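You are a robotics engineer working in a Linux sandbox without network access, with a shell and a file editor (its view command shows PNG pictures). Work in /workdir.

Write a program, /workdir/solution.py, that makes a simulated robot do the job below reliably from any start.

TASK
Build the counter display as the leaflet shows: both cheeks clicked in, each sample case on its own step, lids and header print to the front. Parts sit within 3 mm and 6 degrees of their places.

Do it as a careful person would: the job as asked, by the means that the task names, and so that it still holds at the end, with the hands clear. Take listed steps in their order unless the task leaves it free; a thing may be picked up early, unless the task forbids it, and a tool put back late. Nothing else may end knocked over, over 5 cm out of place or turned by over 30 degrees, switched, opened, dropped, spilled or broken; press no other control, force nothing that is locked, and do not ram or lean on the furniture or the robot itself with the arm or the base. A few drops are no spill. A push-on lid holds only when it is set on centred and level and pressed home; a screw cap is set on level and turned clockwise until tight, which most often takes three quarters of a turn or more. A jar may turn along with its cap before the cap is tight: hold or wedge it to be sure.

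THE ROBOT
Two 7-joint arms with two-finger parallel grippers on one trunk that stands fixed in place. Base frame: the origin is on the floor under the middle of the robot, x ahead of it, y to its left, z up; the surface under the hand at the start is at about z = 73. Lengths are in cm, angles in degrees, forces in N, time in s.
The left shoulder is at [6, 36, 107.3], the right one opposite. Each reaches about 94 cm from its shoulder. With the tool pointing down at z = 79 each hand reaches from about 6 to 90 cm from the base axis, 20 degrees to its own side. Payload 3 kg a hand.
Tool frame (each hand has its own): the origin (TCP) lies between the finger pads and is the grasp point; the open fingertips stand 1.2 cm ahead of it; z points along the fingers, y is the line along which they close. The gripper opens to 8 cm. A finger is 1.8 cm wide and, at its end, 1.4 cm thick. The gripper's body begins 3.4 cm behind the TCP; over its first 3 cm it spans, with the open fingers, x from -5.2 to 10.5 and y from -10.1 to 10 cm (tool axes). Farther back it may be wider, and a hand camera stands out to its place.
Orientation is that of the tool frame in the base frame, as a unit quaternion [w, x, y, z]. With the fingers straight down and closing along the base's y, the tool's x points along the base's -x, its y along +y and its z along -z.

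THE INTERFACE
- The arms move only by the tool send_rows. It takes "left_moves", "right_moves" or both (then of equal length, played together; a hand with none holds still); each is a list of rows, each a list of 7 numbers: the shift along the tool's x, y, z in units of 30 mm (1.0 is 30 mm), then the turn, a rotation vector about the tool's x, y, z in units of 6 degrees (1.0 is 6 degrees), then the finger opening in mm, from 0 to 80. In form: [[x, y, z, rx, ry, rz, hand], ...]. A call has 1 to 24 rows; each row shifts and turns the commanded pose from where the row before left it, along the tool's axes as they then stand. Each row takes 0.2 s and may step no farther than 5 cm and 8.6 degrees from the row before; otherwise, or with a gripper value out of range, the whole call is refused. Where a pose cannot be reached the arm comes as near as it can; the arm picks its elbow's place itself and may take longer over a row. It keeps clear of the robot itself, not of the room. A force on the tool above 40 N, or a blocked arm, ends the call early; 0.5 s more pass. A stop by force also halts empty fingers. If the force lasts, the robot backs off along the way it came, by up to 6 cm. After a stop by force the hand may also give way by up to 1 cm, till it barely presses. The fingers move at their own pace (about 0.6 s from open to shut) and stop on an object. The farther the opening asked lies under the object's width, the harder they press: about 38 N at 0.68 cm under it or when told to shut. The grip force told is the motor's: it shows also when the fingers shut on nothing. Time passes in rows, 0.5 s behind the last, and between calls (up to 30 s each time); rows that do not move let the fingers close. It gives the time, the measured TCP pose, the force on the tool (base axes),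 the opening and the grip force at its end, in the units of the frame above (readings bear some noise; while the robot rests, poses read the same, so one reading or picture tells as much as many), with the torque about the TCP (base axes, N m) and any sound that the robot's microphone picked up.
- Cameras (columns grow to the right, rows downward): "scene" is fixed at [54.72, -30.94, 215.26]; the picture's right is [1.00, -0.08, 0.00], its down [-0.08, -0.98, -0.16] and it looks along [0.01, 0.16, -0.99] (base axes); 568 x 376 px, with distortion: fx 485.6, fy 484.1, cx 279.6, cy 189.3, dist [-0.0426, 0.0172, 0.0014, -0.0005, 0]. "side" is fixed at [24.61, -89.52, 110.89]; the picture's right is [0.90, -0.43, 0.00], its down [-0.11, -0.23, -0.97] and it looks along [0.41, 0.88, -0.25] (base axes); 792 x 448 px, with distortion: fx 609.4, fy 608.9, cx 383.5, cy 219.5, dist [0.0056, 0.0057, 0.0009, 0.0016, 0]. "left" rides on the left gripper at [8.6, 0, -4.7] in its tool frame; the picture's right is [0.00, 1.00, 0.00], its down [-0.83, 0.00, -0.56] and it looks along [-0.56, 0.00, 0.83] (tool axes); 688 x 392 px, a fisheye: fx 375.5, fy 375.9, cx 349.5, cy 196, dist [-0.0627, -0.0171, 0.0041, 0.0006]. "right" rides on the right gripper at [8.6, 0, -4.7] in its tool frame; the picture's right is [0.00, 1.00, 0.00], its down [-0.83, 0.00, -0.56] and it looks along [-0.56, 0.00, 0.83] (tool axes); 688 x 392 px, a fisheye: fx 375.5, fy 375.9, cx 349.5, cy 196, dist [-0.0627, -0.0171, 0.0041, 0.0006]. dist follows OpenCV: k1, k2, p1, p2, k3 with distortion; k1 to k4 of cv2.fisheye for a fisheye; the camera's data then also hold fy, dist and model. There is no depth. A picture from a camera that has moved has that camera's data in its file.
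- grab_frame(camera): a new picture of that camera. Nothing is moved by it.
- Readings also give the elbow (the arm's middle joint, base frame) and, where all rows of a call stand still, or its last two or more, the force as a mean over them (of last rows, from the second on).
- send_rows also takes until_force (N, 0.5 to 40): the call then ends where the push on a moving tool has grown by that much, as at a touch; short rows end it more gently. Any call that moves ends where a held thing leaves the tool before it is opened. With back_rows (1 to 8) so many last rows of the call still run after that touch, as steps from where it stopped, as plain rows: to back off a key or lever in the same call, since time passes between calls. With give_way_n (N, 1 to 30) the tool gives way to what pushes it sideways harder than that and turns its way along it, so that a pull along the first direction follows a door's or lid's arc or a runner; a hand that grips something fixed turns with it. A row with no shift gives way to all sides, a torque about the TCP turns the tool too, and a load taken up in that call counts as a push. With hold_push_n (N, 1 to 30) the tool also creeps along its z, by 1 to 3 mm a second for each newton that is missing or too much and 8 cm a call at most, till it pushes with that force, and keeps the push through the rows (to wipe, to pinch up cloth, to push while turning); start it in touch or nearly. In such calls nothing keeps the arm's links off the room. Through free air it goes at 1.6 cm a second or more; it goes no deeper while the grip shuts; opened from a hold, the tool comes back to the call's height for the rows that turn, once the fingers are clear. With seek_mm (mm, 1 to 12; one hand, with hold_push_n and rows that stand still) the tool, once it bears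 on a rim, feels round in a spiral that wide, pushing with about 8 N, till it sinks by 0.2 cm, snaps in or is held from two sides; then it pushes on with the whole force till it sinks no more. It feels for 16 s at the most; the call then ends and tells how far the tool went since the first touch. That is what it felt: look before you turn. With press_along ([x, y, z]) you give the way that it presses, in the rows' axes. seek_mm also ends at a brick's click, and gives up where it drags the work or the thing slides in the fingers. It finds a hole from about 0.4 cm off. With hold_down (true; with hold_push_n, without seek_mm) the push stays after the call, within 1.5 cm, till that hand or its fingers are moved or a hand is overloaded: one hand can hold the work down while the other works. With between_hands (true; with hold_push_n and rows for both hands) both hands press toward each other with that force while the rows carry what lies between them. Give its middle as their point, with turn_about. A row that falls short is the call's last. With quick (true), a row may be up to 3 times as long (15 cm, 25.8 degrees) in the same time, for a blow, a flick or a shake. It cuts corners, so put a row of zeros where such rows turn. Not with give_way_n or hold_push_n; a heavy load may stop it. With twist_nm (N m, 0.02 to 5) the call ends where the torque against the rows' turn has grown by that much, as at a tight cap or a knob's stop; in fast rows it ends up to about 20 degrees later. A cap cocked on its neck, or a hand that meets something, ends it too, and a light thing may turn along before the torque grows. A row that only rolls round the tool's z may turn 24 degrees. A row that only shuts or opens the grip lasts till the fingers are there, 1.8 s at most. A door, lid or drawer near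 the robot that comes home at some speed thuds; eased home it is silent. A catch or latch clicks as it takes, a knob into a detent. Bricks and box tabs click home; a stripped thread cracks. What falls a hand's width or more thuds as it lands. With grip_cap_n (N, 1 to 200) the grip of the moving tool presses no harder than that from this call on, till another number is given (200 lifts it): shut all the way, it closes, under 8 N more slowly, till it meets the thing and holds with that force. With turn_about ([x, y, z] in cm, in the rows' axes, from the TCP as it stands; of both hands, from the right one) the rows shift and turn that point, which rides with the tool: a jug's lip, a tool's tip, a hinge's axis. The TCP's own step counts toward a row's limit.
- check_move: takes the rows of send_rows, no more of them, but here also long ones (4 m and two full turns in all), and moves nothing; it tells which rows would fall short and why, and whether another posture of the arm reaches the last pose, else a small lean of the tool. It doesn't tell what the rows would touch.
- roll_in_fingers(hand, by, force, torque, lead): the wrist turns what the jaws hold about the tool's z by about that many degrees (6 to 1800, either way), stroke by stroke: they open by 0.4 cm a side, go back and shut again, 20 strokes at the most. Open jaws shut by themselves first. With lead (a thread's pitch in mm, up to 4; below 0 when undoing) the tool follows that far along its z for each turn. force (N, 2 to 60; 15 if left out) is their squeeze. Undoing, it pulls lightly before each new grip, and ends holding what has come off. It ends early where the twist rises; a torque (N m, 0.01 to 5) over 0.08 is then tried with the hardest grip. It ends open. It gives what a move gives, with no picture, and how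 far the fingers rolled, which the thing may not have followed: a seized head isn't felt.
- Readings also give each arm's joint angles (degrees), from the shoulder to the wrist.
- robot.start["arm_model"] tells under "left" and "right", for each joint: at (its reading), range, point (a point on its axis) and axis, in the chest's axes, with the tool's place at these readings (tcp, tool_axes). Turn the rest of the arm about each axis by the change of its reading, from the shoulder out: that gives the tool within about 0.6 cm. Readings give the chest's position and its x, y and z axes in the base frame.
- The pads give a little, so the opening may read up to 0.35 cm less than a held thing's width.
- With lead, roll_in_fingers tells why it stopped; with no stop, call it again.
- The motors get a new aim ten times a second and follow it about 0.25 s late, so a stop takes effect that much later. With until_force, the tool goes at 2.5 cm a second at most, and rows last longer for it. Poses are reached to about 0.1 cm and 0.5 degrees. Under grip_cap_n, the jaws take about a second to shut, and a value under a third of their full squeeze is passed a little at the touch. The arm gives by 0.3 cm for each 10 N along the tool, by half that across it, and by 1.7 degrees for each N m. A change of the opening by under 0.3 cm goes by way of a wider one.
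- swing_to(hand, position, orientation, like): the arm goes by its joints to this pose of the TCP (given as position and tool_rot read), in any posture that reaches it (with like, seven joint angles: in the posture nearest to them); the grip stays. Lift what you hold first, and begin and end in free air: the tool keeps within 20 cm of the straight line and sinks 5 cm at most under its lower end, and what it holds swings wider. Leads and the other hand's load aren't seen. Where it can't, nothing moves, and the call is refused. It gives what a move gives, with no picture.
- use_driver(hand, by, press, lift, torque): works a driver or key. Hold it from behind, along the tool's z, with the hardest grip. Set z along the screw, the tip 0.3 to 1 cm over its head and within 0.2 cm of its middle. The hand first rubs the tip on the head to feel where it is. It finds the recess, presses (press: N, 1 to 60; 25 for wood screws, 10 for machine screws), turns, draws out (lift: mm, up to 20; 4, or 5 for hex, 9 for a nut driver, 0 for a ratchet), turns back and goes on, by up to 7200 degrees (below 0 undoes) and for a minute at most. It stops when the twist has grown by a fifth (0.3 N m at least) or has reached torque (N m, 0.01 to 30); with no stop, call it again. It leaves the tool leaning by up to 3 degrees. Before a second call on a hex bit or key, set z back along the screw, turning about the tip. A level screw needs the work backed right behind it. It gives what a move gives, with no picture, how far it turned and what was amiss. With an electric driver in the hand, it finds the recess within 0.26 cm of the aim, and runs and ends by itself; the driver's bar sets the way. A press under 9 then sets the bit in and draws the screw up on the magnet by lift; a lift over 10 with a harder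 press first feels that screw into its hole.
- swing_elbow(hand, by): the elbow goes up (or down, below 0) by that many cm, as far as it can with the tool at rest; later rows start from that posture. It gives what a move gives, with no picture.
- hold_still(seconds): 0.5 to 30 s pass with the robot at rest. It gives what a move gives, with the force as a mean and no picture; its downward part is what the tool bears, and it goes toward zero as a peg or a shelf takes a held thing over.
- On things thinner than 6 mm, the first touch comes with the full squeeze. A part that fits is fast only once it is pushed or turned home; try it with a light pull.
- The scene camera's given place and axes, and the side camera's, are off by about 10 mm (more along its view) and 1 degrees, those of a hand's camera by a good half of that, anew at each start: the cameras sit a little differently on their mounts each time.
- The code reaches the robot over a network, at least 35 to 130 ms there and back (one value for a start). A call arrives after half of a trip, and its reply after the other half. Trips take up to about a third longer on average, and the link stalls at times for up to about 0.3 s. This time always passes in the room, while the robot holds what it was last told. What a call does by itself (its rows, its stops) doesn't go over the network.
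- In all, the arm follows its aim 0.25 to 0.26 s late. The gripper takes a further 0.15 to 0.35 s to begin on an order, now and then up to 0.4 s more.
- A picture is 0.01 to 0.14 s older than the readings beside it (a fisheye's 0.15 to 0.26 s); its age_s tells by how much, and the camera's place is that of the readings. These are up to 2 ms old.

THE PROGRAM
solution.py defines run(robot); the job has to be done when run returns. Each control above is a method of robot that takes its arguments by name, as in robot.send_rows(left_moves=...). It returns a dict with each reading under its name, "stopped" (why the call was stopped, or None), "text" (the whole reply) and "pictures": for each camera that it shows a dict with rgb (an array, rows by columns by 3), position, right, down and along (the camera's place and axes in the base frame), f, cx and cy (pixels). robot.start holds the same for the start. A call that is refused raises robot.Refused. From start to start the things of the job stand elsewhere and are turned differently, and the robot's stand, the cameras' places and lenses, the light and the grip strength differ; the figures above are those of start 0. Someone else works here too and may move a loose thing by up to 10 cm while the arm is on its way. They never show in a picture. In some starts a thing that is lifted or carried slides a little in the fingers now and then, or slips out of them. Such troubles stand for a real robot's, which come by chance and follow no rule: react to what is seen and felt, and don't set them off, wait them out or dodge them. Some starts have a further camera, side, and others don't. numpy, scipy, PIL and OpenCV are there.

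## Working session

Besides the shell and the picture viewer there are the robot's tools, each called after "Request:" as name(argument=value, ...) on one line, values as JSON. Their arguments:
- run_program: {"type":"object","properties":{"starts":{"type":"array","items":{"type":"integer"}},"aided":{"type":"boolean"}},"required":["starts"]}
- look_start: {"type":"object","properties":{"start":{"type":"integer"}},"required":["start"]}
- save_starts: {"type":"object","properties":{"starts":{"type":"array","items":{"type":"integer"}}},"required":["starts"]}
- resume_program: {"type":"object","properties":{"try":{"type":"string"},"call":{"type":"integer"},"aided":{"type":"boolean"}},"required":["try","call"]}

Start 0 reads:
t: 0.0
left_position: [55.97, 15.19, 107.44]
left_tool_rot: [0.0, 0.0, 1.0, 0.0]
left_ft_force: [0.9, 0.0, -0.7]
left_ft_torque: [-0.04, -0.01, 0.0]
left_width: 8.03
left_grip_force: 0.2
left_joint angles: [17.6, -1.2, 5.0, 119.4, 0.1, 61.7, 22.6]
left_elbow: [12.86, 32.87, 138.89]
right_position: [48.46, -29.13, 110.33]
right_tool_rot: [0.0, 0.0, 1.0, 0.0]
right_ft_force: [0.4, -0.5, -0.5]
right_ft_torque: [-0.02, 0.05, 0.02]
right_width: 8.0
right_grip_force: 0.0
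right_joint angles: [4.0, -21.9, 4.7, 136.7, 1.9, 65.1, 7.5]
right_elbow: [1.8, -35.55, 139.42]
chest position: [-0.0, 0.01, 107.3]
chest axes: [[1.0, 0.0004, 0.0], [-0.0004, 1.0, 0.0], [0.0, 0.0, 1.0]]
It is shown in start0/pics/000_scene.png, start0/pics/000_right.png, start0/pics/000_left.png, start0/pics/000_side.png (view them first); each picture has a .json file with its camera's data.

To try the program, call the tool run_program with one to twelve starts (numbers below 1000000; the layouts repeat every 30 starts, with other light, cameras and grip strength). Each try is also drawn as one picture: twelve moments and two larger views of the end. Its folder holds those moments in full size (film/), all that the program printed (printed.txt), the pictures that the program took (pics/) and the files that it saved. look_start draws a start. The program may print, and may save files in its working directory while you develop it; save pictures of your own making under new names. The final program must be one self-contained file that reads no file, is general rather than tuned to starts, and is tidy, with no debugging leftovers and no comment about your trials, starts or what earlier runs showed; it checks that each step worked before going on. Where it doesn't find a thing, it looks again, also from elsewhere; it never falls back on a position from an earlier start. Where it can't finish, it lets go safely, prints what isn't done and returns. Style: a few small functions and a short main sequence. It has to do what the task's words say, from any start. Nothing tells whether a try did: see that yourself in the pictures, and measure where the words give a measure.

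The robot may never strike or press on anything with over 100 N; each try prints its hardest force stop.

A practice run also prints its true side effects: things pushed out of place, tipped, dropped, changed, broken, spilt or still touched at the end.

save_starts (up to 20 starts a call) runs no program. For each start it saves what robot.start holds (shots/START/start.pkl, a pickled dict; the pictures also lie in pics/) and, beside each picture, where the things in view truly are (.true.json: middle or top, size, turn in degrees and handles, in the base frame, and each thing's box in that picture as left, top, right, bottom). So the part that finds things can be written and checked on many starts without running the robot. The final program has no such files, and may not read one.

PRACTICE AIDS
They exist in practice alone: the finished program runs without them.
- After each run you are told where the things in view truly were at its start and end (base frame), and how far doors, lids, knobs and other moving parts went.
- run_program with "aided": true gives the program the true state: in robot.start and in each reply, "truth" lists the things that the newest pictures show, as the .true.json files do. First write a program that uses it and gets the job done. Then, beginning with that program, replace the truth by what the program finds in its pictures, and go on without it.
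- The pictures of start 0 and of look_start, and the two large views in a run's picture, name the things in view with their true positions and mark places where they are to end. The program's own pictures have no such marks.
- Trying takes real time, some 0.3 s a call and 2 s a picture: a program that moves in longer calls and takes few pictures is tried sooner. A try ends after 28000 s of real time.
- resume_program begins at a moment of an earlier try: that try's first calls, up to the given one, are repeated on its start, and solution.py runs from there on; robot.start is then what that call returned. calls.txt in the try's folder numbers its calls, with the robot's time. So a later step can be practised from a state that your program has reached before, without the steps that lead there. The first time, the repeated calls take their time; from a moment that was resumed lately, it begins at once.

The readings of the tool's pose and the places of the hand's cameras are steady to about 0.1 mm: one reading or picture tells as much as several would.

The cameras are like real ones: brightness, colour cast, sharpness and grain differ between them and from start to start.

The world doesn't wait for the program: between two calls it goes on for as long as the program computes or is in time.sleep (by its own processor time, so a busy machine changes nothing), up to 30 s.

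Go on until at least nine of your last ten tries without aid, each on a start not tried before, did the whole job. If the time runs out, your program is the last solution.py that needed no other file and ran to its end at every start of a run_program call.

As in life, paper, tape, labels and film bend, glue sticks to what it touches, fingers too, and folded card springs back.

```bash
cd /workdir; ls -laR . | head -50; cat start0/pics/*.json
```

```text
.:
total 16
drwxr-xr-x  4 agent agent 4096 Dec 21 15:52 .
drwxr-xr-x 22 root  root  4096 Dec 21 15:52 ..
drwxr-xr-x  2 agent agent 4096 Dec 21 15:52 pics
drwxr-xr-x  3 agent agent 4096 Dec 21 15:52 start0

./pics:
total 8
drwxr-xr-x 2 agent agent 4096 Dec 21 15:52 .
drwxr-xr-x 4 agent agent 4096 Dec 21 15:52 ..

./start0:
total 12
drwxr-xr-x 3 agent agent 4096 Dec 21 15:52 .
drwxr-xr-x 4 agent agent 4096 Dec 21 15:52 ..
drwxr-xr-x 2 agent agent 4096 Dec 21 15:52 pics

./start0/pics:
total 1532
drwxr-xr-x 2 agent agent   4096 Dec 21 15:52 .
drwxr-xr-x 3 agent agent   4096 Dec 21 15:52 ..
-rw-r--r-- 1 agent agent    269 Jan  1  1970 000_left.json
-rw-r--r-- 1 agent agent 351038 Jan  1  1970 000_left.png
-rw-r--r-- 1 agent agent    272 Jan  1  1970 000_right.json
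-rw-r--r-- 1 agent agent 389730 Jan  1  1970 000_right.png
-rw-r--r-- 1 agent agent    274 Jan  1  1970 000_scene.json
-rw-r--r-- 1 agent agent 307650 Jan  1  1970 000_scene.png
-rw-r--r-- 1 agent agent    274 Jan  1  1970 000_side.json
-rw-r--r-- 1 agent agent 483918 Jan  1  1970 000_side.png
{"position": [47.34, 15.16, 112.0], "right": [-0.0012, 1.0, 0.0001], "down": [0.8271, 0.0009, 0.5621], "along": [0.5621, 0.0008, -0.8271], "f": 375.5, "cx": 349.5, "cy": 196.0, "fy": 375.9, "dist": [-0.0627, -0.0171, 0.0041, 0.0006], "model": "fisheye", "age_s": 0.179}{"position": [39.94, -29.04, 115.01], "right": [-0.0012, 1.0, -0.0003], "down": [0.8274, 0.0012, 0.5616], "along": [0.5616, 0.0004, -0.8274], "f": 375.5, "cx": 349.5, "cy": 196.0, "fy": 375.9, "dist": [-0.0627, -0.0171, 0.0041, 0.0006], "model": "fisheye", "age_s": 0.161}{"position": [54.72, -30.94, 215.26], "right": [0.9966, -0.083, 0.0], "down": [-0.0819, -0.9836, -0.1608], "along": [0.0133, 0.1603, -0.987], "f": 485.6, "cx": 279.6, "cy": 189.3, "fy": 484.1, "dist": [-0.0426, 0.0172, 0.0014, -0.0005, 0], "model": "radial", "age_s": 0.031}{"position": [24.61, -89.52, 110.89], "right": [0.9048, -0.4258, 0.0], "down": [-0.1081, -0.2296, -0.9673], "along": [0.4119, 0.8752, -0.2538], "f": 609.4, "cx": 383.5, "cy": 219.5, "fy": 608.9, "dist": [0.0056, 0.0057, 0.0009, 0.0016, 0], "model": "radial", "age_s": 0.033}
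```

View /workdir/start0/pics/000_scene.png

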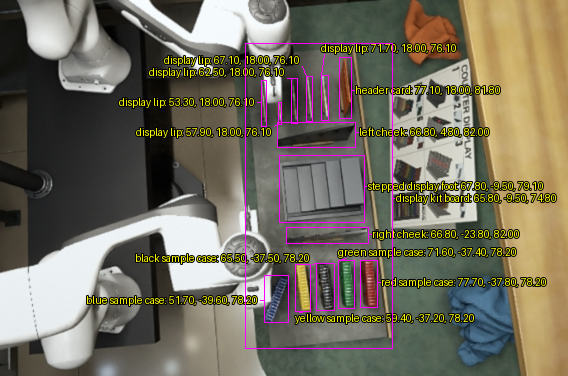

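View /workdir/start0/pics/000_right.png

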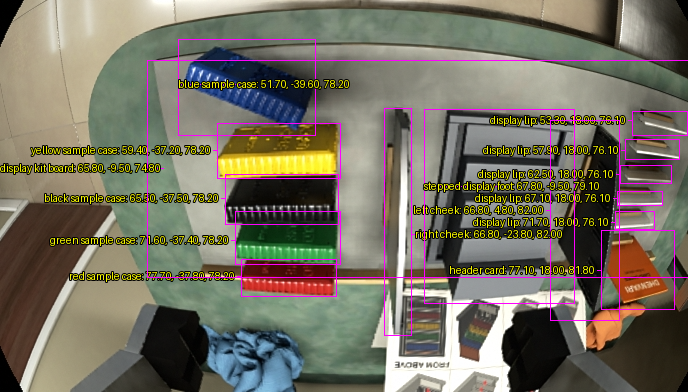

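View /workdir/start0/pics/000_left.png

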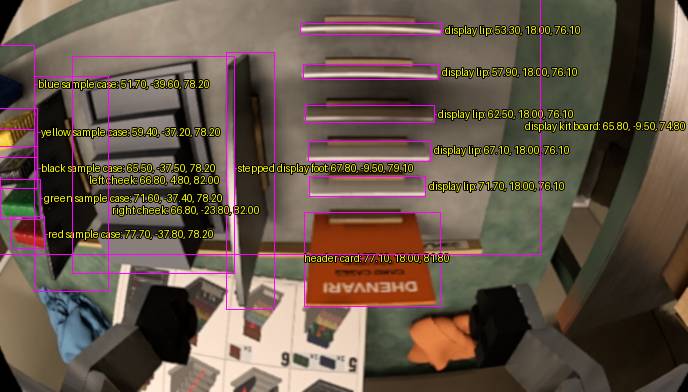

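View /workdir/start0/pics/000_side.png

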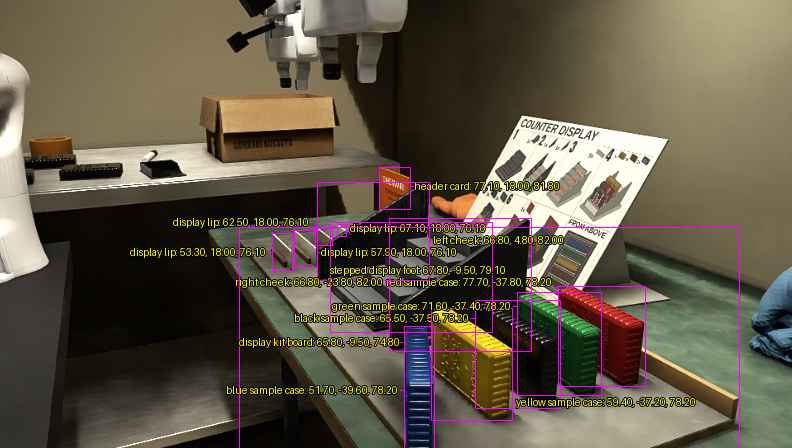

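Request:
save_starts(starts=[0,1,2,3,4,5,6,7,8,9,10,11,12,13,14,15,16,17,18,19])

```text
shots/0: start.pkl, pics/000_scene.true.json, pics/000_right.true.json, pics/000_left.true.json, pics/000_side.true.json
shots/1: start.pkl, pics/000_scene.true.json, pics/000_right.true.json, pics/000_left.true.json, pics/000_side.true.json
shots/2: start.pkl, pics/000_scene.true.json, pics/000_right.true.json, pics/000_left.true.json, pics/000_side.true.json
shots/3: start.pkl, pics/000_scene.true.json, pics/000_right.true.json, pics/000_left.true.json, pics/000_side.true.json
shots/4: start.pkl, pics/000_scene.true.json, pics/000_right.true.json, pics/000_left.true.json, pics/000_side.true.json
shots/5: start.pkl, pics/000_scene.true.json, pics/000_right.true.json, pics/000_left.true.json, pics/000_side.true.json
shots/6: start.pkl, pics/000_scene.true.json, pics/000_right.true.json, pics/000_left.true.json, pics/000_side.true.json
shots/7: start.pkl, pics/000_scene.true.json, pics/000_right.true.json, pics/000_left.true.json, pics/000_side.true.json
shots/8: start.pkl, pics/000_scene.true.json, pics/000_right.true.json, pics/000_left.true.json, pics/000_side.true.json
shots/9: start.pkl, pics/000_scene.true.json, pics/000_right.true.json, pics/000_left.true.json, pics/000_side.true.json
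shots/10: start.pkl, pics/000_scene.true.json, pics/000_right.true.json, pics/000_left.true.json, pics/000_side.true.json
shots/11: start.pkl, pics/000_scene.true.json, pics/000_right.true.json, pics/000_left.true.json, pics/000_side.true.json
shots/12: start.pkl, pics/000_scene.true.json, pics/000_right.true.json, pics/000_left.true.json, pics/000_side.true.json
shots/13: start.pkl, pics/000_scene.true.json, pics/000_right.true.json, pics/000_left.true.json, pics/000_side.true.json
shots/14: start.pkl, pics/000_scene.true.json, pics/000_right.true.json, pics/000_left.true.json, pics/000_side.true.json
shots/15: start.pkl, pics/000_scene.true.json, pics/000_right.true.json, pics/000_left.true.json, pics/000_side.true.json
shots/16: start.pkl, pics/000_scene.true.json, pics/000_right.true.json, pics/000_left.true.json, pics/000_side.true.json
shots/17: start.pkl, pics/000_scene.true.json, pics/000_right.true.json, pics/000_left.true.json, pics/000_side.true.json
shots/18: start.pkl, pics/000_scene.true.json, pics/000_right.true.json, pics/000_left.true.json, pics/000_side.true.json
shots/19: start.pkl, pics/000_scene.true.json, pics/000_right.true.json, pics/000_left.true.json, pics/000_side.true.json
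```

```bash
cd /workdir; ls -R shots | head -40; nproc; free -g; python3 -c "import cv2, scipy, numpy; print(cv2.__version__, scipy.__version__, numpy.__version__)"; pip list 2>/dev/null
```

```text
shots:
0
1
10
11
12
13
14
15
16
17
18
19
2
3
4
5
6
7
8
9

shots/0:
pics
start.pkl

shots/0/pics:
000_left.json
000_left.png
000_left.true.json
000_right.json
000_right.png
000_right.true.json
000_scene.json
000_scene.png
000_scene.true.json
000_side.json
000_side.png
000_side.true.json

2
               total        used        free      shared  buff/cache   available
Mem:               3           0           3           0           0           3
Swap:              0           0           0
4.12.0 1.16.1 2.3.5
```

Request:
save_starts(starts=[20,21,22,23,24,25,26,27,28,29])

```text
shots/20: start.pkl, pics/000_scene.true.json, pics/000_right.true.json, pics/000_left.true.json, pics/000_side.true.json
shots/21: start.pkl, pics/000_scene.true.json, pics/000_right.true.json, pics/000_left.true.json, pics/000_side.true.json
shots/22: start.pkl, pics/000_scene.true.json, pics/000_right.true.json, pics/000_left.true.json, pics/000_side.true.json
shots/23: start.pkl, pics/000_scene.true.json, pics/000_right.true.json, pics/000_left.true.json, pics/000_side.true.json
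shots/24: start.pkl, pics/000_scene.true.json, pics/000_right.true.json, pics/000_left.true.json, pics/000_side.true.json
shots/25: start.pkl, pics/000_scene.true.json, pics/000_right.true.json, pics/000_left.true.json, pics/000_side.true.json
shots/26: start.pkl, pics/000_scene.true.json, pics/000_right.true.json, pics/000_left.true.json, pics/000_side.true.json
shots/27: start.pkl, pics/000_scene.true.json, pics/000_right.true.json, pics/000_left.true.json, pics/000_side.true.json
shots/28: start.pkl, pics/000_scene.true.json, pics/000_right.true.json, pics/000_left.true.json, pics/000_side.true.json
shots/29: start.pkl, pics/000_scene.true.json, pics/000_right.true.json, pics/000_left.true.json, pics/000_side.true.json
```

```bash
cd /workdir; cat shots/0/pics/000_scene.true.json; echo; python3 -c "
import pickle
d=pickle.load(open('shots/0/start.pkl','rb'))
for k,v in d.items():
    if k=='pictures':
        for c,p in v.items(): print(c,{a:(b if a!='rgb' else b.shape) for a,b in p.items()})
    else: print(k,repr(v))
"
```

```text
{"time_s": 0.0, "things": [{"name": "display lip", "centre": [53.3, 18.0, 76.1], "size": [13.1, 0.3, 3.8], "yaw": -90.0, "tilt": 0, "foot_top_z": [74.2, 78.0], "box": [261, 80, 266, 126]}, {"name": "display lip", "centre": [57.9, 18.0, 76.1], "size": [13.1, 0.3, 3.8], "yaw": -90.0, "tilt": 0, "foot_top_z": [74.2, 78.0], "box": [278, 102, 281, 124]}, {"name": "display lip", "centre": [62.5, 18.0, 76.1], "size": [13.1, 0.3, 3.8], "yaw": -90.0, "tilt": 0, "foot_top_z": [74.2, 78.0], "box": [291, 78, 297, 123]}, {"name": "display lip", "centre": [67.1, 18.0, 76.1], "size": [13.1, 0.3, 3.8], "yaw": -90.0, "tilt": 0, "foot_top_z": [74.2, 78.0], "box": [306, 76, 312, 121]}, {"name": "display lip", "centre": [71.7, 18.0, 76.1], "size": [13.1, 0.3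, 3.8], "yaw": -90.0, "tilt": 0, "foot_top_z": [74.2, 78.0], "box": [321, 75, 328, 120]}, {"name": "black sample case", "centre": [65.5, -37.5, 78.2], "size": [12.5, 2.5, 8.0], "yaw": -88.0, "tilt": 0, "foot_top_z": [74.2, 82.2], "box": [316, 263, 334, 310]}, {"name": "red sample case", "centre": [77.7, -37.8, 78.2], "size": [12.5, 2.5, 8.0], "yaw": -92.0, "tilt": 0, "foot_top_z": [74.2, 82.2], "box": [360, 260, 377, 307]}, {"name": "yellow sample case", "centre": [59.4, -37.2, 78.2], "size": [12.5, 2.5, 8.0], "yaw": -88.0, "tilt": 0, "foot_top_z": [74.2, 82.2], "box": [295, 264, 310, 311]}, {"name": "green sample case", "centre": [71.6, -37.4, 78.2], "size": [12.5, 2.5, 8.0], "yaw": -92.0, "tilt": 0, "foot_top_z": [74.2, 82.2], "box": [338, 260, 354, 308]}, {"name": "blue sample case", "centre": [51.7, -39.6, 78.2], "size": [12.5, 2.5, 8.0], "yaw": -116.0, "tilt": 0, "foot_top_z": [74.2, 82.2], "box": [264, 275, 288, 322]}, {"name": "header card", "centre": [77.1, 18.0, 81.8], "size": [13.1, 0.3, 15.2], "yaw": -90.0, "tilt": 1, "foot_top_z": [74.2, 89.4], "box": [339, 57, 351, 118]}, {"name": "left cheek", "centre": [66.8, 4.8, 82.0], "size": [1.2, 21.3, 15.6], "yaw": -90.0, "tilt": 0, "foot_top_z": [74.2, 89.8], "box": [277, 122, 355, 147]}, {"name": "right cheek", "centre": [66.8, -23.8, 82.0], "size": [1.2, 21.3, 15.6], "yaw": -90.0, "tilt": 0, "foot_top_z": [74.2, 89.8], "box": [286, 227, 368, 243]}, {"name": "stepped display foot", "centre": [67.8, -9.5, 79.1], "size": [17.6, 23.2, 9.8], "yaw": -90.0, "tilt": 0, "foot_top_z": [74.2, 84.0], "box": [279, 155, 364, 222]}, {"name": "display kit board", "centre": [65.8, -9.5, 74.8], "size": [88.0, 34.0, 3.6], "yaw": -90.0, "tilt": 0, "foot_top_z": [73.0, 76.6], "box": [245, 43, 392, 348]}]}
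stopped None
text 't: 0.0\nleft_position: [55.97, 15.19, 107.44]\nleft_tool_rot: [0.0, 0.0, 1.0, 0.0]\nleft_ft_force: [0.9, 0.0, -0.7]\nleft_ft_torque: [-0.04, -0.01, 0.0]\nleft_width: 8.03\nleft_grip_force: 0.2\nleft_joint angles: [17.6, -1.2, 5.0, 119.4, 0.1, 61.7, 22.6]\nleft_elbow: [12.86, 32.87, 138.89]\nright_position: [48.46, -29.13, 110.33]\nright_tool_rot: [0.0, 0.0, 1.0, 0.0]\nright_ft_force: [0.4, -0.5, -0.5]\nright_ft_torque: [-0.02, 0.05, 0.02]\nright_width: 8.0\nright_grip_force: 0.0\nright_joint angles: [4.0, -21.9, 4.7, 136.7, 1.9, 65.1, 7.5]\nright_elbow: [1.8, -35.55, 139.42]\nchest position: [-0.0, 0.01, 107.3]\nchest axes: [[1.0, 0.0004, 0.0], [-0.0004, 1.0, 0.0], [0.0, 0.0, 1.0]]'
t 0.0
left_position [55.97, 15.19, 107.44]
left_tool_rot [0.0, 0.0, 1.0, 0.0]
left_ft_force [0.9, 0.0, -0.7]
left_ft_torque [-0.04, -0.01, 0.0]
left_width 8.03
left_grip_force 0.2
left_joint angles [17.6, -1.2, 5.0, 119.4, 0.1, 61.7, 22.6]
left_elbow [12.86, 32.87, 138.89]
right_position [48.46, -29.13, 110.33]
right_tool_rot [0.0, 0.0, 1.0, 0.0]
right_ft_force [0.4, -0.5, -0.5]
right_ft_torque [-0.02, 0.05, 0.02]
right_width 8.0
right_grip_force 0.0
right_joint angles [4.0, -21.9, 4.7, 136.7, 1.9, 65.1, 7.5]
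right_elbow [1.8, -35.55, 139.42]
chest position [-0.0, 0.01, 107.3]
chest axes [[1.0, 0.0004, 0.0], [-0.0004, 1.0, 0.0], [0.0, 0.0, 1.0]]
scene {'position': array([ 54.72, -30.94, 215.26]), 'right': array([ 0.9966, -0.083 ,  0.    ]), 'down': array([-0.0819, -0.9836, -0.1608]), 'along': array([ 0.0133,  0.1603, -0.987 ]), 'f': 485.6, 'cx': 279.6, 'cy': 189.3, 'fy': 484.1, 'dist': array([-0.0426,  0.0172,  0.0014, -0.0005,  0.    ]), 'model': 'radial', 'age_s': 0.031, 'rgb': (376, 568, 3)}
right {'position': array([ 39.94, -29.04, 115.01]), 'right': array([-1.2e-03,  1.0e+00, -3.0e-04]), 'down': array([0.8274, 0.0012, 0.5616]), 'along': array([ 5.616e-01,  4.000e-04, -8.274e-01]), 'f': 375.5, 'cx': 349.5, 'cy': 196.0, 'fy': 375.9, 'dist': array([-0.0627, -0.0171,  0.0041,  0.0006]), 'model': 'fisheye', 'age_s': 0.161, 'rgb': (392, 688, 3)}
left {'position': array([ 47.34,  15.16, 112.  ]), 'right': array([-1.2e-03,  1.0e+00,  1.0e-04]), 'down': array([0.8271, 0.0009, 0.5621]), 'along': array([ 5.621e-01,  8.000e-04, -8.271e-01]), 'f': 375.5, 'cx': 349.5, 'cy': 196.0, 'fy': 375.9, 'dist': array([-0.0627, -0.0171,  0.0041,  0.0006]), 'model': 'fisheye', 'age_s': 0.179, 'rgb': (392, 688, 3)}
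side {'position': array([ 24.61, -89.52, 110.89]), 'right': array([ 0.9048, -0.4258,  0.    ]), 'down': array([-0.1081, -0.2296, -0.9673]), 'along': array([ 0.4119,  0.8752, -0.2538]), 'f': 609.4, 'cx': 383.5, 'cy': 219.5, 'fy': 608.9, 'dist': array([0.0056, 0.0057, 0.0009, 0.0016, 0.    ]), 'model': 'radial', 'age_s': 0.033, 'rgb': (448, 792, 3)}
arm_model {'left': {'at': [17.58, -1.17, 5.02, 119.42, 0.11, 61.75, 22.57], 'range': [[-164.0, 164.0], [-99.0, 99.0], [-164.0, 164.0], [6.0, 174.0], [-164.0, 164.0], [-33.0, 179.0], [-209.0, 119.0]], 'point': [[6.0, 36.0, 0.0], [6.0, 36.0, 0.0], [5.38, 36.2, 31.59], [13.0, 33.03, 31.76], [47.84, 18.55, 20.85], [47.84, 18.55, 20.85], [55.97, 15.17, 10.15]], 'axis': [[0.0, 0.0, -1.0], [0.3021, 0.9533, 0.0], [0.0195, -0.0062, -0.9998], [0.3842, 0.9232, 0.0018], [-0.8136, 0.3377, 0.4734], [0.3834, 0.9236, 0.0], [0.0, 0.0, 1.0]], 'slides': [False, False, False, False, False, False, False], 'tcp': [55.97, 15.17, 0.15], 'tool_axes': [[-1.0, -0.0004, 0.0], [-0.0004, 1.0, 0.0], [0.0, 0.0, -1.0]]}, 'right': {'at': [4.0, -21.88, 4.71, 136.69, 1.92, 65.15, 7.55], 'range': [[-164.0, 164.0], [-99.0, 99.0], [-164.0, 164.0], [6.0, 174.0], [-164.0, 164.0], [-33.0, 179.0], [-209.0, 119.0]], 'point': [[6.0, -36.0, 0.0], [6.0, -36.0, 0.0], [-5.75, -36.82, 29.32], [1.82, -35.61, 32.39], [39.75, -30.3, 23.72], [39.75, -30.3, 23.72], [48.47, -29.14, 13.02]], 'axis': [[0.0, 0.0, 1.0], [-0.0698, 0.9976, 0.0], [-0.3718, -0.026, 0.928], [-0.1455, 0.9889, -0.0306], [0.8994, 0.1194, -0.4204], [-0.1317, 0.9913, -0.0002], [-0.0002, -0.0002, -1.0]], 'slides': [False, False, False, False, False, False, False], 'tcp': [48.47, -29.14, 3.02], 'tool_axes': [[-1.0, -0.0003, 0.0002], [-0.0003, 1.0, -0.0002], [-0.0002, -0.0002, -1.0]]}}
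```

```bash
cd /workdir; python3 -c "
import json
for s in range(30):
    T={}
    for c in ['scene','left','right','side']:
        try:
            for t in json.load(open(f'shots/{s}/pics/000_{c}.true.json'))['things']:
                T[(t['name'],tuple(t['centre']))]=t
        except Exception as e: print('no',c)
    import pickle
    d=pickle.load(open(f'shots/{s}/start.pkl','rb'))
    print('---',s, d['left_position'], d['right_position'], d['chest position'], list(d['pictures']))
    if s<6:
      for k,t in T.items(): print('  ',t['name'],t['centre'],t['size'],t['yaw'],t['tilt'],t['foot_top_z'])
    else:
      for k,t in T.items():
        if 'foot' in t['name'] or 'board' in t['name'] : print('  ',t['name'],t['centre'],t['size'],t['yaw'],t['tilt'],t['foot_top_z'])
"
```

```text
--- 0 [55.97, 15.19, 107.44] [48.46, -29.13, 110.33] [-0.0, 0.01, 107.3] ['scene', 'right', 'left', 'side']
   display lip [53.3, 18.0, 76.1] [13.1, 0.3, 3.8] -90.0 0 [74.2, 78.0]
   display lip [57.9, 18.0, 76.1] [13.1, 0.3, 3.8] -90.0 0 [74.2, 78.0]
   display lip [62.5, 18.0, 76.1] [13.1, 0.3, 3.8] -90.0 0 [74.2, 78.0]
   display lip [67.1, 18.0, 76.1] [13.1, 0.3, 3.8] -90.0 0 [74.2, 78.0]
   display lip [71.7, 18.0, 76.1] [13.1, 0.3, 3.8] -90.0 0 [74.2, 78.0]
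   black sample case [65.5, -37.5, 78.2] [12.5, 2.5, 8.0] -88.0 0 [74.2, 82.2]
   red sample case [77.7, -37.8, 78.2] [12.5, 2.5, 8.0] -92.0 0 [74.2, 82.2]
   yellow sample case [59.4, -37.2, 78.2] [12.5, 2.5, 8.0] -88.0 0 [74.2, 82.2]
   green sample case [71.6, -37.4, 78.2] [12.5, 2.5, 8.0] -92.0 0 [74.2, 82.2]
   blue sample case [51.7, -39.6, 78.2] [12.5, 2.5, 8.0] -116.0 0 [74.2, 82.2]
   header card [77.1, 18.0, 81.8] [13.1, 0.3, 15.2] -90.0 1 [74.2, 89.4]
   left cheek [66.8, 4.8, 82.0] [1.2, 21.3, 15.6] -90.0 0 [74.2, 89.8]
   right cheek [66.8, -23.8, 82.0] [1.2, 21.3, 15.6] -90.0 0 [74.2, 89.8]
   stepped display foot [67.8, -9.5, 79.1] [17.6, 23.2, 9.8] -90.0 0 [74.2, 84.0]
   display kit board [65.8, -9.5, 74.8] [88.0, 34.0, 3.6] -90.0 0 [73.0, 76.6]
--- 1 [51.82, 20.86, 111.64] [52.14, -27.88, 107.71] [-0.01, 0.01, 107.3] ['scene', 'right', 'left', 'side']
   display lip [48.3, 28.0, 76.1] [13.1, 0.3, 3.8] -90.0 0 [74.2, 78.0]
   display lip [52.9, 28.0, 76.1] [13.1, 0.3, 3.8] -90.0 0 [74.2, 78.0]
   display lip [57.5, 28.0, 76.1] [13.1, 0.3, 3.8] -90.0 0 [74.2, 78.0]
   display lip [62.1, 28.0, 76.1] [13.1, 0.3, 3.8] -90.0 0 [74.2, 78.0]
   display lip [66.7, 28.0, 76.1] [13.1, 0.3, 3.8] -90.0 0 [74.2, 78.0]
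   black sample case [60.5, -27.5, 78.2] [12.5, 2.5, 8.0] -88.0 0 [74.2, 82.2]
   red sample case [72.7, -27.8, 78.2] [12.5, 2.5, 8.0] -92.0 0 [74.2, 82.2]
   yellow sample case [54.4, -27.2, 78.2] [12.5, 2.5, 8.0] -88.0 0 [74.2, 82.2]
   green sample case [66.6, -27.4, 78.2] [12.5, 2.5, 8.0] -92.0 0 [74.2, 82.2]
   blue sample case [48.3, -27.9, 78.2] [12.5, 2.5, 8.0] -88.0 0 [74.2, 82.2]
   header card [72.1, 28.0, 81.8] [13.1, 0.3, 15.2] -90.0 1 [74.2, 89.4]
   left cheek [61.8, 14.8, 82.0] [1.2, 21.3, 15.6] -90.0 0 [74.2, 89.8]
   right cheek [61.8, -13.8, 82.0] [1.2, 21.3, 15.6] -90.0 0 [74.2, 89.8]
   stepped display foot [62.8, 0.5, 79.1] [17.6, 23.2, 9.8] -90.0 0 [74.2, 84.0]
   display kit board [60.8, 0.5, 74.8] [88.0, 34.0, 3.6] -90.0 0 [73.0, 76.6]
--- 2 [63.38, 26.09, 102.62] [55.23, -17.36, 102.08] [0.01, -0.0, 107.3] ['scene', 'right', 'left', 'side']
   display lip [48.3, 33.0, 76.1] [13.1, 0.3, 3.8] -90.0 0 [74.2, 78.0]
   display lip [52.9, 33.0, 76.1] [13.1, 0.3, 3.8] -90.0 0 [74.2, 78.0]
   display lip [57.5, 33.0, 76.1] [13.1, 0.3, 3.8] -90.0 0 [74.2, 78.0]
   display lip [62.1, 33.0, 76.1] [13.1, 0.3, 3.8] -90.0 0 [74.2, 78.0]
   display lip [66.7, 33.0, 76.1] [13.1, 0.3, 3.8] -90.0 0 [74.2, 78.0]
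   black sample case [60.5, -22.5, 78.2] [12.5, 2.5, 8.0] -88.0 0 [74.2, 82.2]
   red sample case [72.7, -22.8, 78.2] [12.5, 2.5, 8.0] -92.0 0 [74.2, 82.2]
   yellow sample case [54.4, -22.2, 78.2] [12.5, 2.5, 8.0] -88.0 0 [74.2, 82.2]
   green sample case [66.6, -22.4, 78.2] [12.5, 2.5, 8.0] -92.0 0 [74.2, 82.2]
   blue sample case [46.9, -20.9, 78.2] [12.5, 2.5, 8.0] -53.0 0 [74.2, 82.2]
   header card [72.1, 33.0, 81.8] [13.1, 0.3, 15.2] -90.0 1 [74.2, 89.4]
   left cheek [61.8, 19.8, 82.0] [1.2, 21.3, 15.6] -90.0 0 [74.2, 89.8]
   right cheek [61.8, -8.8, 82.0] [1.2, 21.3, 15.6] -90.0 0 [74.2, 89.8]
   stepped display foot [62.8, 5.5, 79.1] [17.6, 23.2, 9.8] -90.0 0 [74.2, 84.0]
   display kit board [60.8, 5.5, 74.8] [88.0, 34.0, 3.6] -90.0 0 [73.0, 76.6]
   leaflet [92.3, -2.0, 86.3] [42.0, 19.3, 26.5] -82.0 0 [73.0, 99.5]
--- 3 [61.65, 10.65, 110.92] [54.89, -29.25, 105.87] [-0.01, -0.0, 107.31] ['scene', 'right', 'left', 'side']
   display lip [53.3, 18.0, 76.1] [13.1, 0.3, 3.8] -90.0 0 [74.2, 78.0]
   display lip [57.9, 18.0, 76.1] [13.1, 0.3, 3.8] -90.0 0 [74.2, 78.0]
   display lip [62.5, 18.0, 76.1] [13.1, 0.3, 3.8] -90.0 0 [74.2, 78.0]
   display lip [67.1, 18.0, 76.1] [13.1, 0.3, 3.8] -90.0 0 [74.2, 78.0]
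   display lip [71.7, 18.0, 76.1] [13.1, 0.3, 3.8] -90.0 0 [74.2, 78.0]
   black sample case [65.5, -37.5, 78.2] [12.5, 2.5, 8.0] -88.0 0 [74.2, 82.2]
   red sample case [77.7, -37.9, 78.2] [12.5, 2.5, 8.0] -92.0 0 [74.2, 82.2]
   yellow sample case [59.4, -37.2, 78.2] [12.5, 2.5, 8.0] -88.0 0 [74.2, 82.2]
   green sample case [71.6, -37.4, 78.2] [12.5, 2.5, 8.0] -92.0 0 [74.2, 82.2]
   blue sample case [53.3, -37.9, 78.2] [12.5, 2.5, 8.0] -88.0 0 [74.2, 82.2]
   header card [77.1, 18.0, 81.8] [13.1, 0.3, 15.2] -90.0 1 [74.2, 89.4]
   left cheek [66.8, 4.8, 82.0] [1.2, 21.3, 15.6] -90.0 0 [74.2, 89.8]
   right cheek [66.8, -23.8, 82.0] [1.2, 21.3, 15.6] -90.0 0 [74.2, 89.8]
   stepped display foot [67.8, -9.5, 79.1] [17.6, 23.2, 9.8] -90.0 0 [74.2, 84.0]
   display kit board [65.8, -9.5, 74.8] [88.0, 34.0, 3.6] -90.0 0 [73.0, 76.6]
--- 4 [58.49, 28.74, 101.99] [59.62, -32.65, 106.36] [0.01, 0.01, 107.3] ['scene', 'right', 'left', 'side']
   display lip [43.3, 28.0, 76.1] [13.1, 0.3, 3.8] -90.0 0 [74.2, 78.0]
   display lip [47.9, 28.0, 76.1] [13.1, 0.3, 3.8] -90.0 0 [74.2, 78.0]
   display lip [52.5, 28.0, 76.1] [13.1, 0.3, 3.8] -90.0 0 [74.2, 78.0]
   display lip [57.1, 28.0, 76.1] [13.1, 0.3, 3.8] -90.0 0 [74.2, 78.0]
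   display lip [61.7, 28.0, 76.1] [13.1, 0.3, 3.8] -90.0 0 [74.2, 78.0]
   black sample case [55.5, -27.5, 78.2] [12.5, 2.5, 8.0] -88.0 0 [74.2, 82.2]
   red sample case [67.7, -27.8, 78.2] [12.5, 2.5, 8.0] -92.0 0 [74.2, 82.2]
   yellow sample case [49.4, -27.2, 78.2] [12.5, 2.5, 8.0] -88.0 0 [74.2, 82.2]
   green sample case [61.6, -27.4, 78.2] [12.5, 2.5, 8.0] -92.0 0 [74.2, 82.2]
   blue sample case [43.3, -27.9, 78.2] [12.5, 2.5, 8.0] -88.0 0 [74.2, 82.2]
   header card [67.1, 28.0, 81.8] [13.1, 0.3, 15.2] -90.0 1 [74.2, 89.4]
   left cheek [56.8, 14.8, 82.0] [1.2, 21.3, 15.6] -90.0 0 [74.2, 89.8]
   right cheek [56.8, -13.8, 82.0] [1.2, 21.3, 15.6] -90.0 0 [74.2, 89.8]
   stepped display foot [57.8, 0.5, 79.1] [17.6, 23.2, 9.8] -90.0 0 [74.2, 84.0]
   display kit board [55.8, 0.5, 74.8] [88.0, 34.0, 3.6] -90.0 0 [73.0, 76.6]
   leaflet [87.0, 8.8, 86.3] [42.0, 19.3, 26.5] -90.0 0 [73.0, 99.5]
--- 5 [66.9, 20.1, 110.98] [45.86, -23.63, 107.99] [0.01, 0.01, 107.3] ['scene', 'right', 'left', 'side']
   display lip [53.3, 23.0, 76.1] [13.1, 0.3, 3.8] -90.0 0 [74.2, 78.0]
   display lip [57.9, 23.0, 76.1] [13.1, 0.3, 3.8] -90.0 0 [74.2, 78.0]
   display lip [62.5, 23.0, 76.1] [13.1, 0.3, 3.8] -90.0 0 [74.2, 78.0]
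   display lip [67.1, 23.0, 76.1] [13.1, 0.3, 3.8] -90.0 0 [74.2, 78.0]
   display lip [71.7, 23.0, 76.1] [13.1, 0.3, 3.8] -90.0 0 [74.2, 78.0]
   black sample case [65.5, -32.5, 78.2] [12.5, 2.5, 8.0] -88.0 0 [74.2, 82.2]
   red sample case [77.7, -32.8, 78.2] [12.5, 2.5, 8.0] -92.0 0 [74.2, 82.2]
   yellow sample case [59.4, -32.2, 78.2] [12.5, 2.5, 8.0] -88.0 0 [74.2, 82.2]
   green sample case [71.6, -32.4, 78.2] [12.5, 2.5, 8.0] -92.0 0 [74.2, 82.2]
   blue sample case [53.3, -32.9, 78.2] [12.5, 2.5, 8.0] -88.0 0 [74.2, 82.2]
   header card [77.1, 23.0, 81.8] [13.1, 0.3, 15.2] -90.0 1 [74.2, 89.4]
   left cheek [66.8, 9.8, 82.0] [1.2, 21.3, 15.6] -90.0 0 [74.2, 89.8]
   right cheek [66.8, -18.8, 82.0] [1.2, 21.3, 15.6] -90.0 0 [74.2, 89.8]
   stepped display foot [67.8, -4.5, 79.1] [17.6, 23.2, 9.8] -90.0 0 [74.2, 84.0]
   display kit board [65.8, -4.5, 74.8] [88.0, 34.0, 3.6] -90.0 0 [73.0, 76.6]
--- 6 [59.19, 24.15, 102.95] [46.51, -25.58, 102.05] [-0.01, 0.01, 107.29] ['scene', 'right', 'left', 'side']
   stepped display foot [72.8, -4.5, 79.1] [17.6, 23.2, 9.8] -90.0 0 [74.2, 84.0]
   display kit board [70.8, -4.5, 74.8] [88.0, 34.0, 3.6] -90.0 0 [73.0, 76.6]
--- 7 [65.14, 11.46, 106.33] [49.51, -28.82, 109.42] [-0.02, 0.0, 107.29] ['scene', 'right', 'left', 'side']
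   stepped display foot [72.8, -9.5, 79.1] [17.6, 23.2, 9.8] -90.0 0 [74.2, 84.0]
   display kit board [70.8, -9.5, 74.8] [88.0, 34.0, 3.6] -90.0 0 [73.0, 76.6]
--- 8 [60.07, 17.7, 105.41] [48.14, -29.52, 106.06] [-0.01, -0.0, 107.3] ['scene', 'right', 'left', 'side']
   stepped display foot [62.8, -9.5, 79.1] [17.6, 23.2, 9.8] -90.0 0 [74.2, 84.0]
   display kit board [60.8, -9.5, 74.8] [88.0, 34.0, 3.6] -90.0 0 [73.0, 76.6]
--- 9 [55.46, 24.96, 104.71] [52.65, -19.05, 101.48] [0.0, -0.01, 107.31] ['scene', 'right', 'left', 'side']
   stepped display foot [62.8, 0.5, 79.1] [17.6, 23.2, 9.8] -90.0 0 [74.2, 84.0]
   display kit board [60.8, 0.5, 74.8] [88.0, 34.0, 3.6] -90.0 0 [73.0, 76.6]
--- 10 [51.1, 16.0, 110.85] [58.95, -32.96, 108.94] [0.0, 0.0, 107.29] ['scene', 'right', 'left', 'side']
   stepped display foot [62.8, -4.5, 79.1] [17.6, 23.2, 9.8] -90.0 0 [74.2, 84.0]
   display kit board [60.8, -4.5, 74.8] [88.0, 34.0, 3.6] -90.0 0 [73.0, 76.6]
--- 11 [52.05, 21.9, 102.55] [55.16, -26.98, 109.86] [0.0, 0.01, 107.29] ['scene', 'right', 'left', 'side']
   stepped display foot [62.8, 0.5, 79.1] [17.6, 23.2, 9.8] -90.0 0 [74.2, 84.0]
   display kit board [60.8, 0.5, 74.8] [88.0, 34.0, 3.6] -90.0 0 [73.0, 76.6]
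--- 12 [56.33, 17.75, 105.21] [41.96, -30.39, 108.39] [0.01, -0.02, 107.31] ['scene', 'right', 'left', 'side']
   stepped display foot [67.8, -9.5, 79.1] [17.6, 23.2, 9.8] -90.0 0 [74.2, 84.0]
   display kit board [65.8, -9.5, 74.8] [88.0, 34.0, 3.6] -90.0 0 [73.0, 76.6]
--- 13 [52.18, 12.0, 106.95] [47.5, -38.05, 101.88] [-0.01, -0.01, 107.31] ['scene', 'right', 'left', 'side']
   stepped display foot [57.8, -9.5, 79.1] [17.6, 23.2, 9.8] -90.0 0 [74.2, 84.0]
   display kit board [55.8, -9.5, 74.8] [88.0, 34.0, 3.6] -90.0 0 [73.0, 76.6]
--- 14 [40.78, 4.73, 109.3] [51.8, -46.91, 106.12] [0.01, 0.01, 107.29] ['scene', 'right', 'left', 'side']
   stepped display foot [52.8, -9.5, 79.1] [17.6, 23.2, 9.8] -90.0 0 [74.2, 84.0]
   display kit board [50.8, -9.5, 74.8] [88.0, 34.0, 3.6] -90.0 0 [73.0, 76.6]
--- 15 [64.36, 15.34, 109.97] [52.93, -30.77, 104.03] [0.0, -0.0, 107.3] ['scene', 'right', 'left', 'side']
   stepped display foot [52.8, -4.5, 79.1] [17.6, 23.2, 9.8] -90.0 0 [74.2, 84.0]
   display kit board [50.8, -4.5, 74.8] [88.0, 34.0, 3.6] -90.0 0 [73.0, 76.6]
--- 16 [54.51, 12.76, 103.65] [46.39, -32.47, 101.42] [0.0, -0.02, 107.31] ['scene', 'right', 'left', 'side']
   stepped display foot [67.8, -9.5, 79.1] [17.6, 23.2, 9.8] -90.0 0 [74.2, 84.0]
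   display kit board [65.8, -9.5, 74.8] [88.0, 34.0, 3.6] -90.0 0 [73.0, 76.6]
--- 17 [52.74, 16.68, 104.16] [63.21, -22.5, 104.46] [0.02, 0.01, 107.31] ['scene', 'right', 'left', 'side']
   stepped display foot [62.8, 0.5, 79.1] [17.6, 23.2, 9.8] -90.0 0 [74.2, 84.0]
   display kit board [60.8, 0.5, 74.8] [88.0, 34.0, 3.6] -90.0 0 [73.0, 76.6]
--- 18 [53.44, 23.25, 107.73] [59.06, -35.71, 111.48] [-0.0, -0.01, 107.3] ['scene', 'right', 'left', 'side']
   stepped display foot [57.8, 0.5, 79.1] [17.6, 23.2, 9.8] -90.0 0 [74.2, 84.0]
   display kit board [55.8, 0.5, 74.8] [88.0, 34.0, 3.6] -90.0 0 [73.0, 76.6]
--- 19 [58.7, 13.96, 104.58] [54.71, -42.39, 106.85] [-0.0, 0.02, 107.28] ['scene', 'right', 'left', 'side']
   stepped display foot [62.8, -9.5, 79.1] [17.6, 23.2, 9.8] -90.0 0 [74.2, 84.0]
   display kit board [60.8, -9.5, 74.8] [88.0, 34.0, 3.6] -90.0 0 [73.0, 76.6]
--- 20 [59.2, 17.09, 110.33] [43.82, -32.33, 111.1] [0.01, -0.01, 107.3] ['scene', 'right', 'left', 'side']
--- 21 [54.47, 15.22, 101.18] [46.9, -29.26, 108.4] [-0.01, 0.01, 107.3] ['scene', 'right', 'left', 'side']
   stepped display foot [72.8, -4.5, 79.1] [17.6, 23.2, 9.8] -90.0 0 [74.2, 84.0]
   display kit board [70.8, -4.5, 74.8] [88.0, 34.0, 3.6] -90.0 0 [73.0, 76.6]
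--- 22 [56.67, 24.32, 107.12] [54.41, -14.79, 104.89] [0.02, -0.0, 107.28] ['scene', 'right', 'left', 'side']
   stepped display foot [62.8, 5.5, 79.1] [17.6, 23.2, 9.8] -90.0 0 [74.2, 84.0]
   display kit board [60.8, 5.5, 74.8] [88.0, 34.0, 3.6] -90.0 0 [73.0, 76.6]
--- 23 [56.71, 10.31, 104.66] [48.75, -32.7, 108.71] [-0.02, 0.0, 107.29] ['scene', 'right', 'left', 'side']
   stepped display foot [72.8, -9.5, 79.1] [17.6, 23.2, 9.8] -90.0 0 [74.2, 84.0]
   display kit board [70.8, -9.5, 74.8] [88.0, 34.0, 3.6] -90.0 0 [73.0, 76.6]
--- 24 [62.0, 16.73, 105.45] [55.66, -32.46, 104.11] [-0.01, -0.01, 107.3] ['scene', 'right', 'left', 'side']
   stepped display foot [62.8, -4.5, 79.1] [17.6, 23.2, 9.8] -90.0 0 [74.2, 84.0]
   display kit board [60.8, -4.5, 74.8] [88.0, 34.0, 3.6] -90.0 0 [73.0, 76.6]
--- 25 [58.47, 26.34, 111.69] [56.55, -20.87, 107.33] [-0.0, -0.0, 107.29] ['scene', 'right', 'left', 'side']
   stepped display foot [62.8, 0.5, 79.1] [17.6, 23.2, 9.8] -90.0 0 [74.2, 84.0]
   display kit board [60.8, 0.5, 74.8] [88.0, 34.0, 3.6] -90.0 0 [73.0, 76.6]
--- 26 [59.62, 14.95, 106.94] [41.86, -33.54, 103.89] [0.03, -0.01, 107.3] ['scene', 'right', 'left', 'side']
   stepped display foot [67.8, -9.5, 79.1] [17.6, 23.2, 9.8] -90.0 0 [74.2, 84.0]
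   display kit board [65.8, -9.5, 74.8] [88.0, 34.0, 3.6] -90.0 0 [73.0, 76.6]
--- 27 [62.45, 10.84, 104.63] [54.06, -37.21, 109.83] [0.01, 0.01, 107.31] ['scene', 'right', 'left', 'side']
   stepped display foot [67.8, -9.5, 79.1] [17.6, 23.2, 9.8] -90.0 0 [74.2, 84.0]
   display kit board [65.8, -9.5, 74.8] [88.0, 34.0, 3.6] -90.0 0 [73.0, 76.6]
--- 28 [54.78, 23.85, 111.35] [47.27, -21.06, 106.13] [0.01, 0.01, 107.31] ['scene', 'right', 'left', 'side']
   stepped display foot [72.8, 5.5, 79.1] [17.6, 23.2, 9.8] -90.0 0 [74.2, 84.0]
   display kit board [70.8, 5.5, 74.8] [88.0, 34.0, 3.6] -90.0 0 [73.0, 76.6]
--- 29 [57.02, 25.78, 106.76] [57.03, -27.29, 107.59] [-0.01, 0.0, 107.31] ['scene', 'right', 'left', 'side']
   stepped display foot [67.8, 0.5, 79.1] [17.6, 23.2, 9.8] -90.0 0 [74.2, 84.0]
   display kit board [65.8, 0.5, 74.8] [88.0, 34.0, 3.6] -90.0 0 [73.0, 76.6]
```

```bash
cd /workdir; mkdir -p v; python3 -c "
import cv2,numpy as np
ims=[cv2.imread(f'shots/{s}/pics/000_scene.png') for s in range(12)]
ims=[cv2.resize(i,(568,376)) for i in ims]
cv2.imwrite('v/m.png',np.vstack([np.hstack(ims[i*3:i*3+3]) for i in range(4)]))
im=cv2.imread('shots/0/pics/000_side.png'); cv2.imwrite('v/a.png',cv2.resize(im,None,fx=2.3,fy=2.3,interpolation=cv2.INTER_CUBIC))
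"
```

```text
(no output)
```

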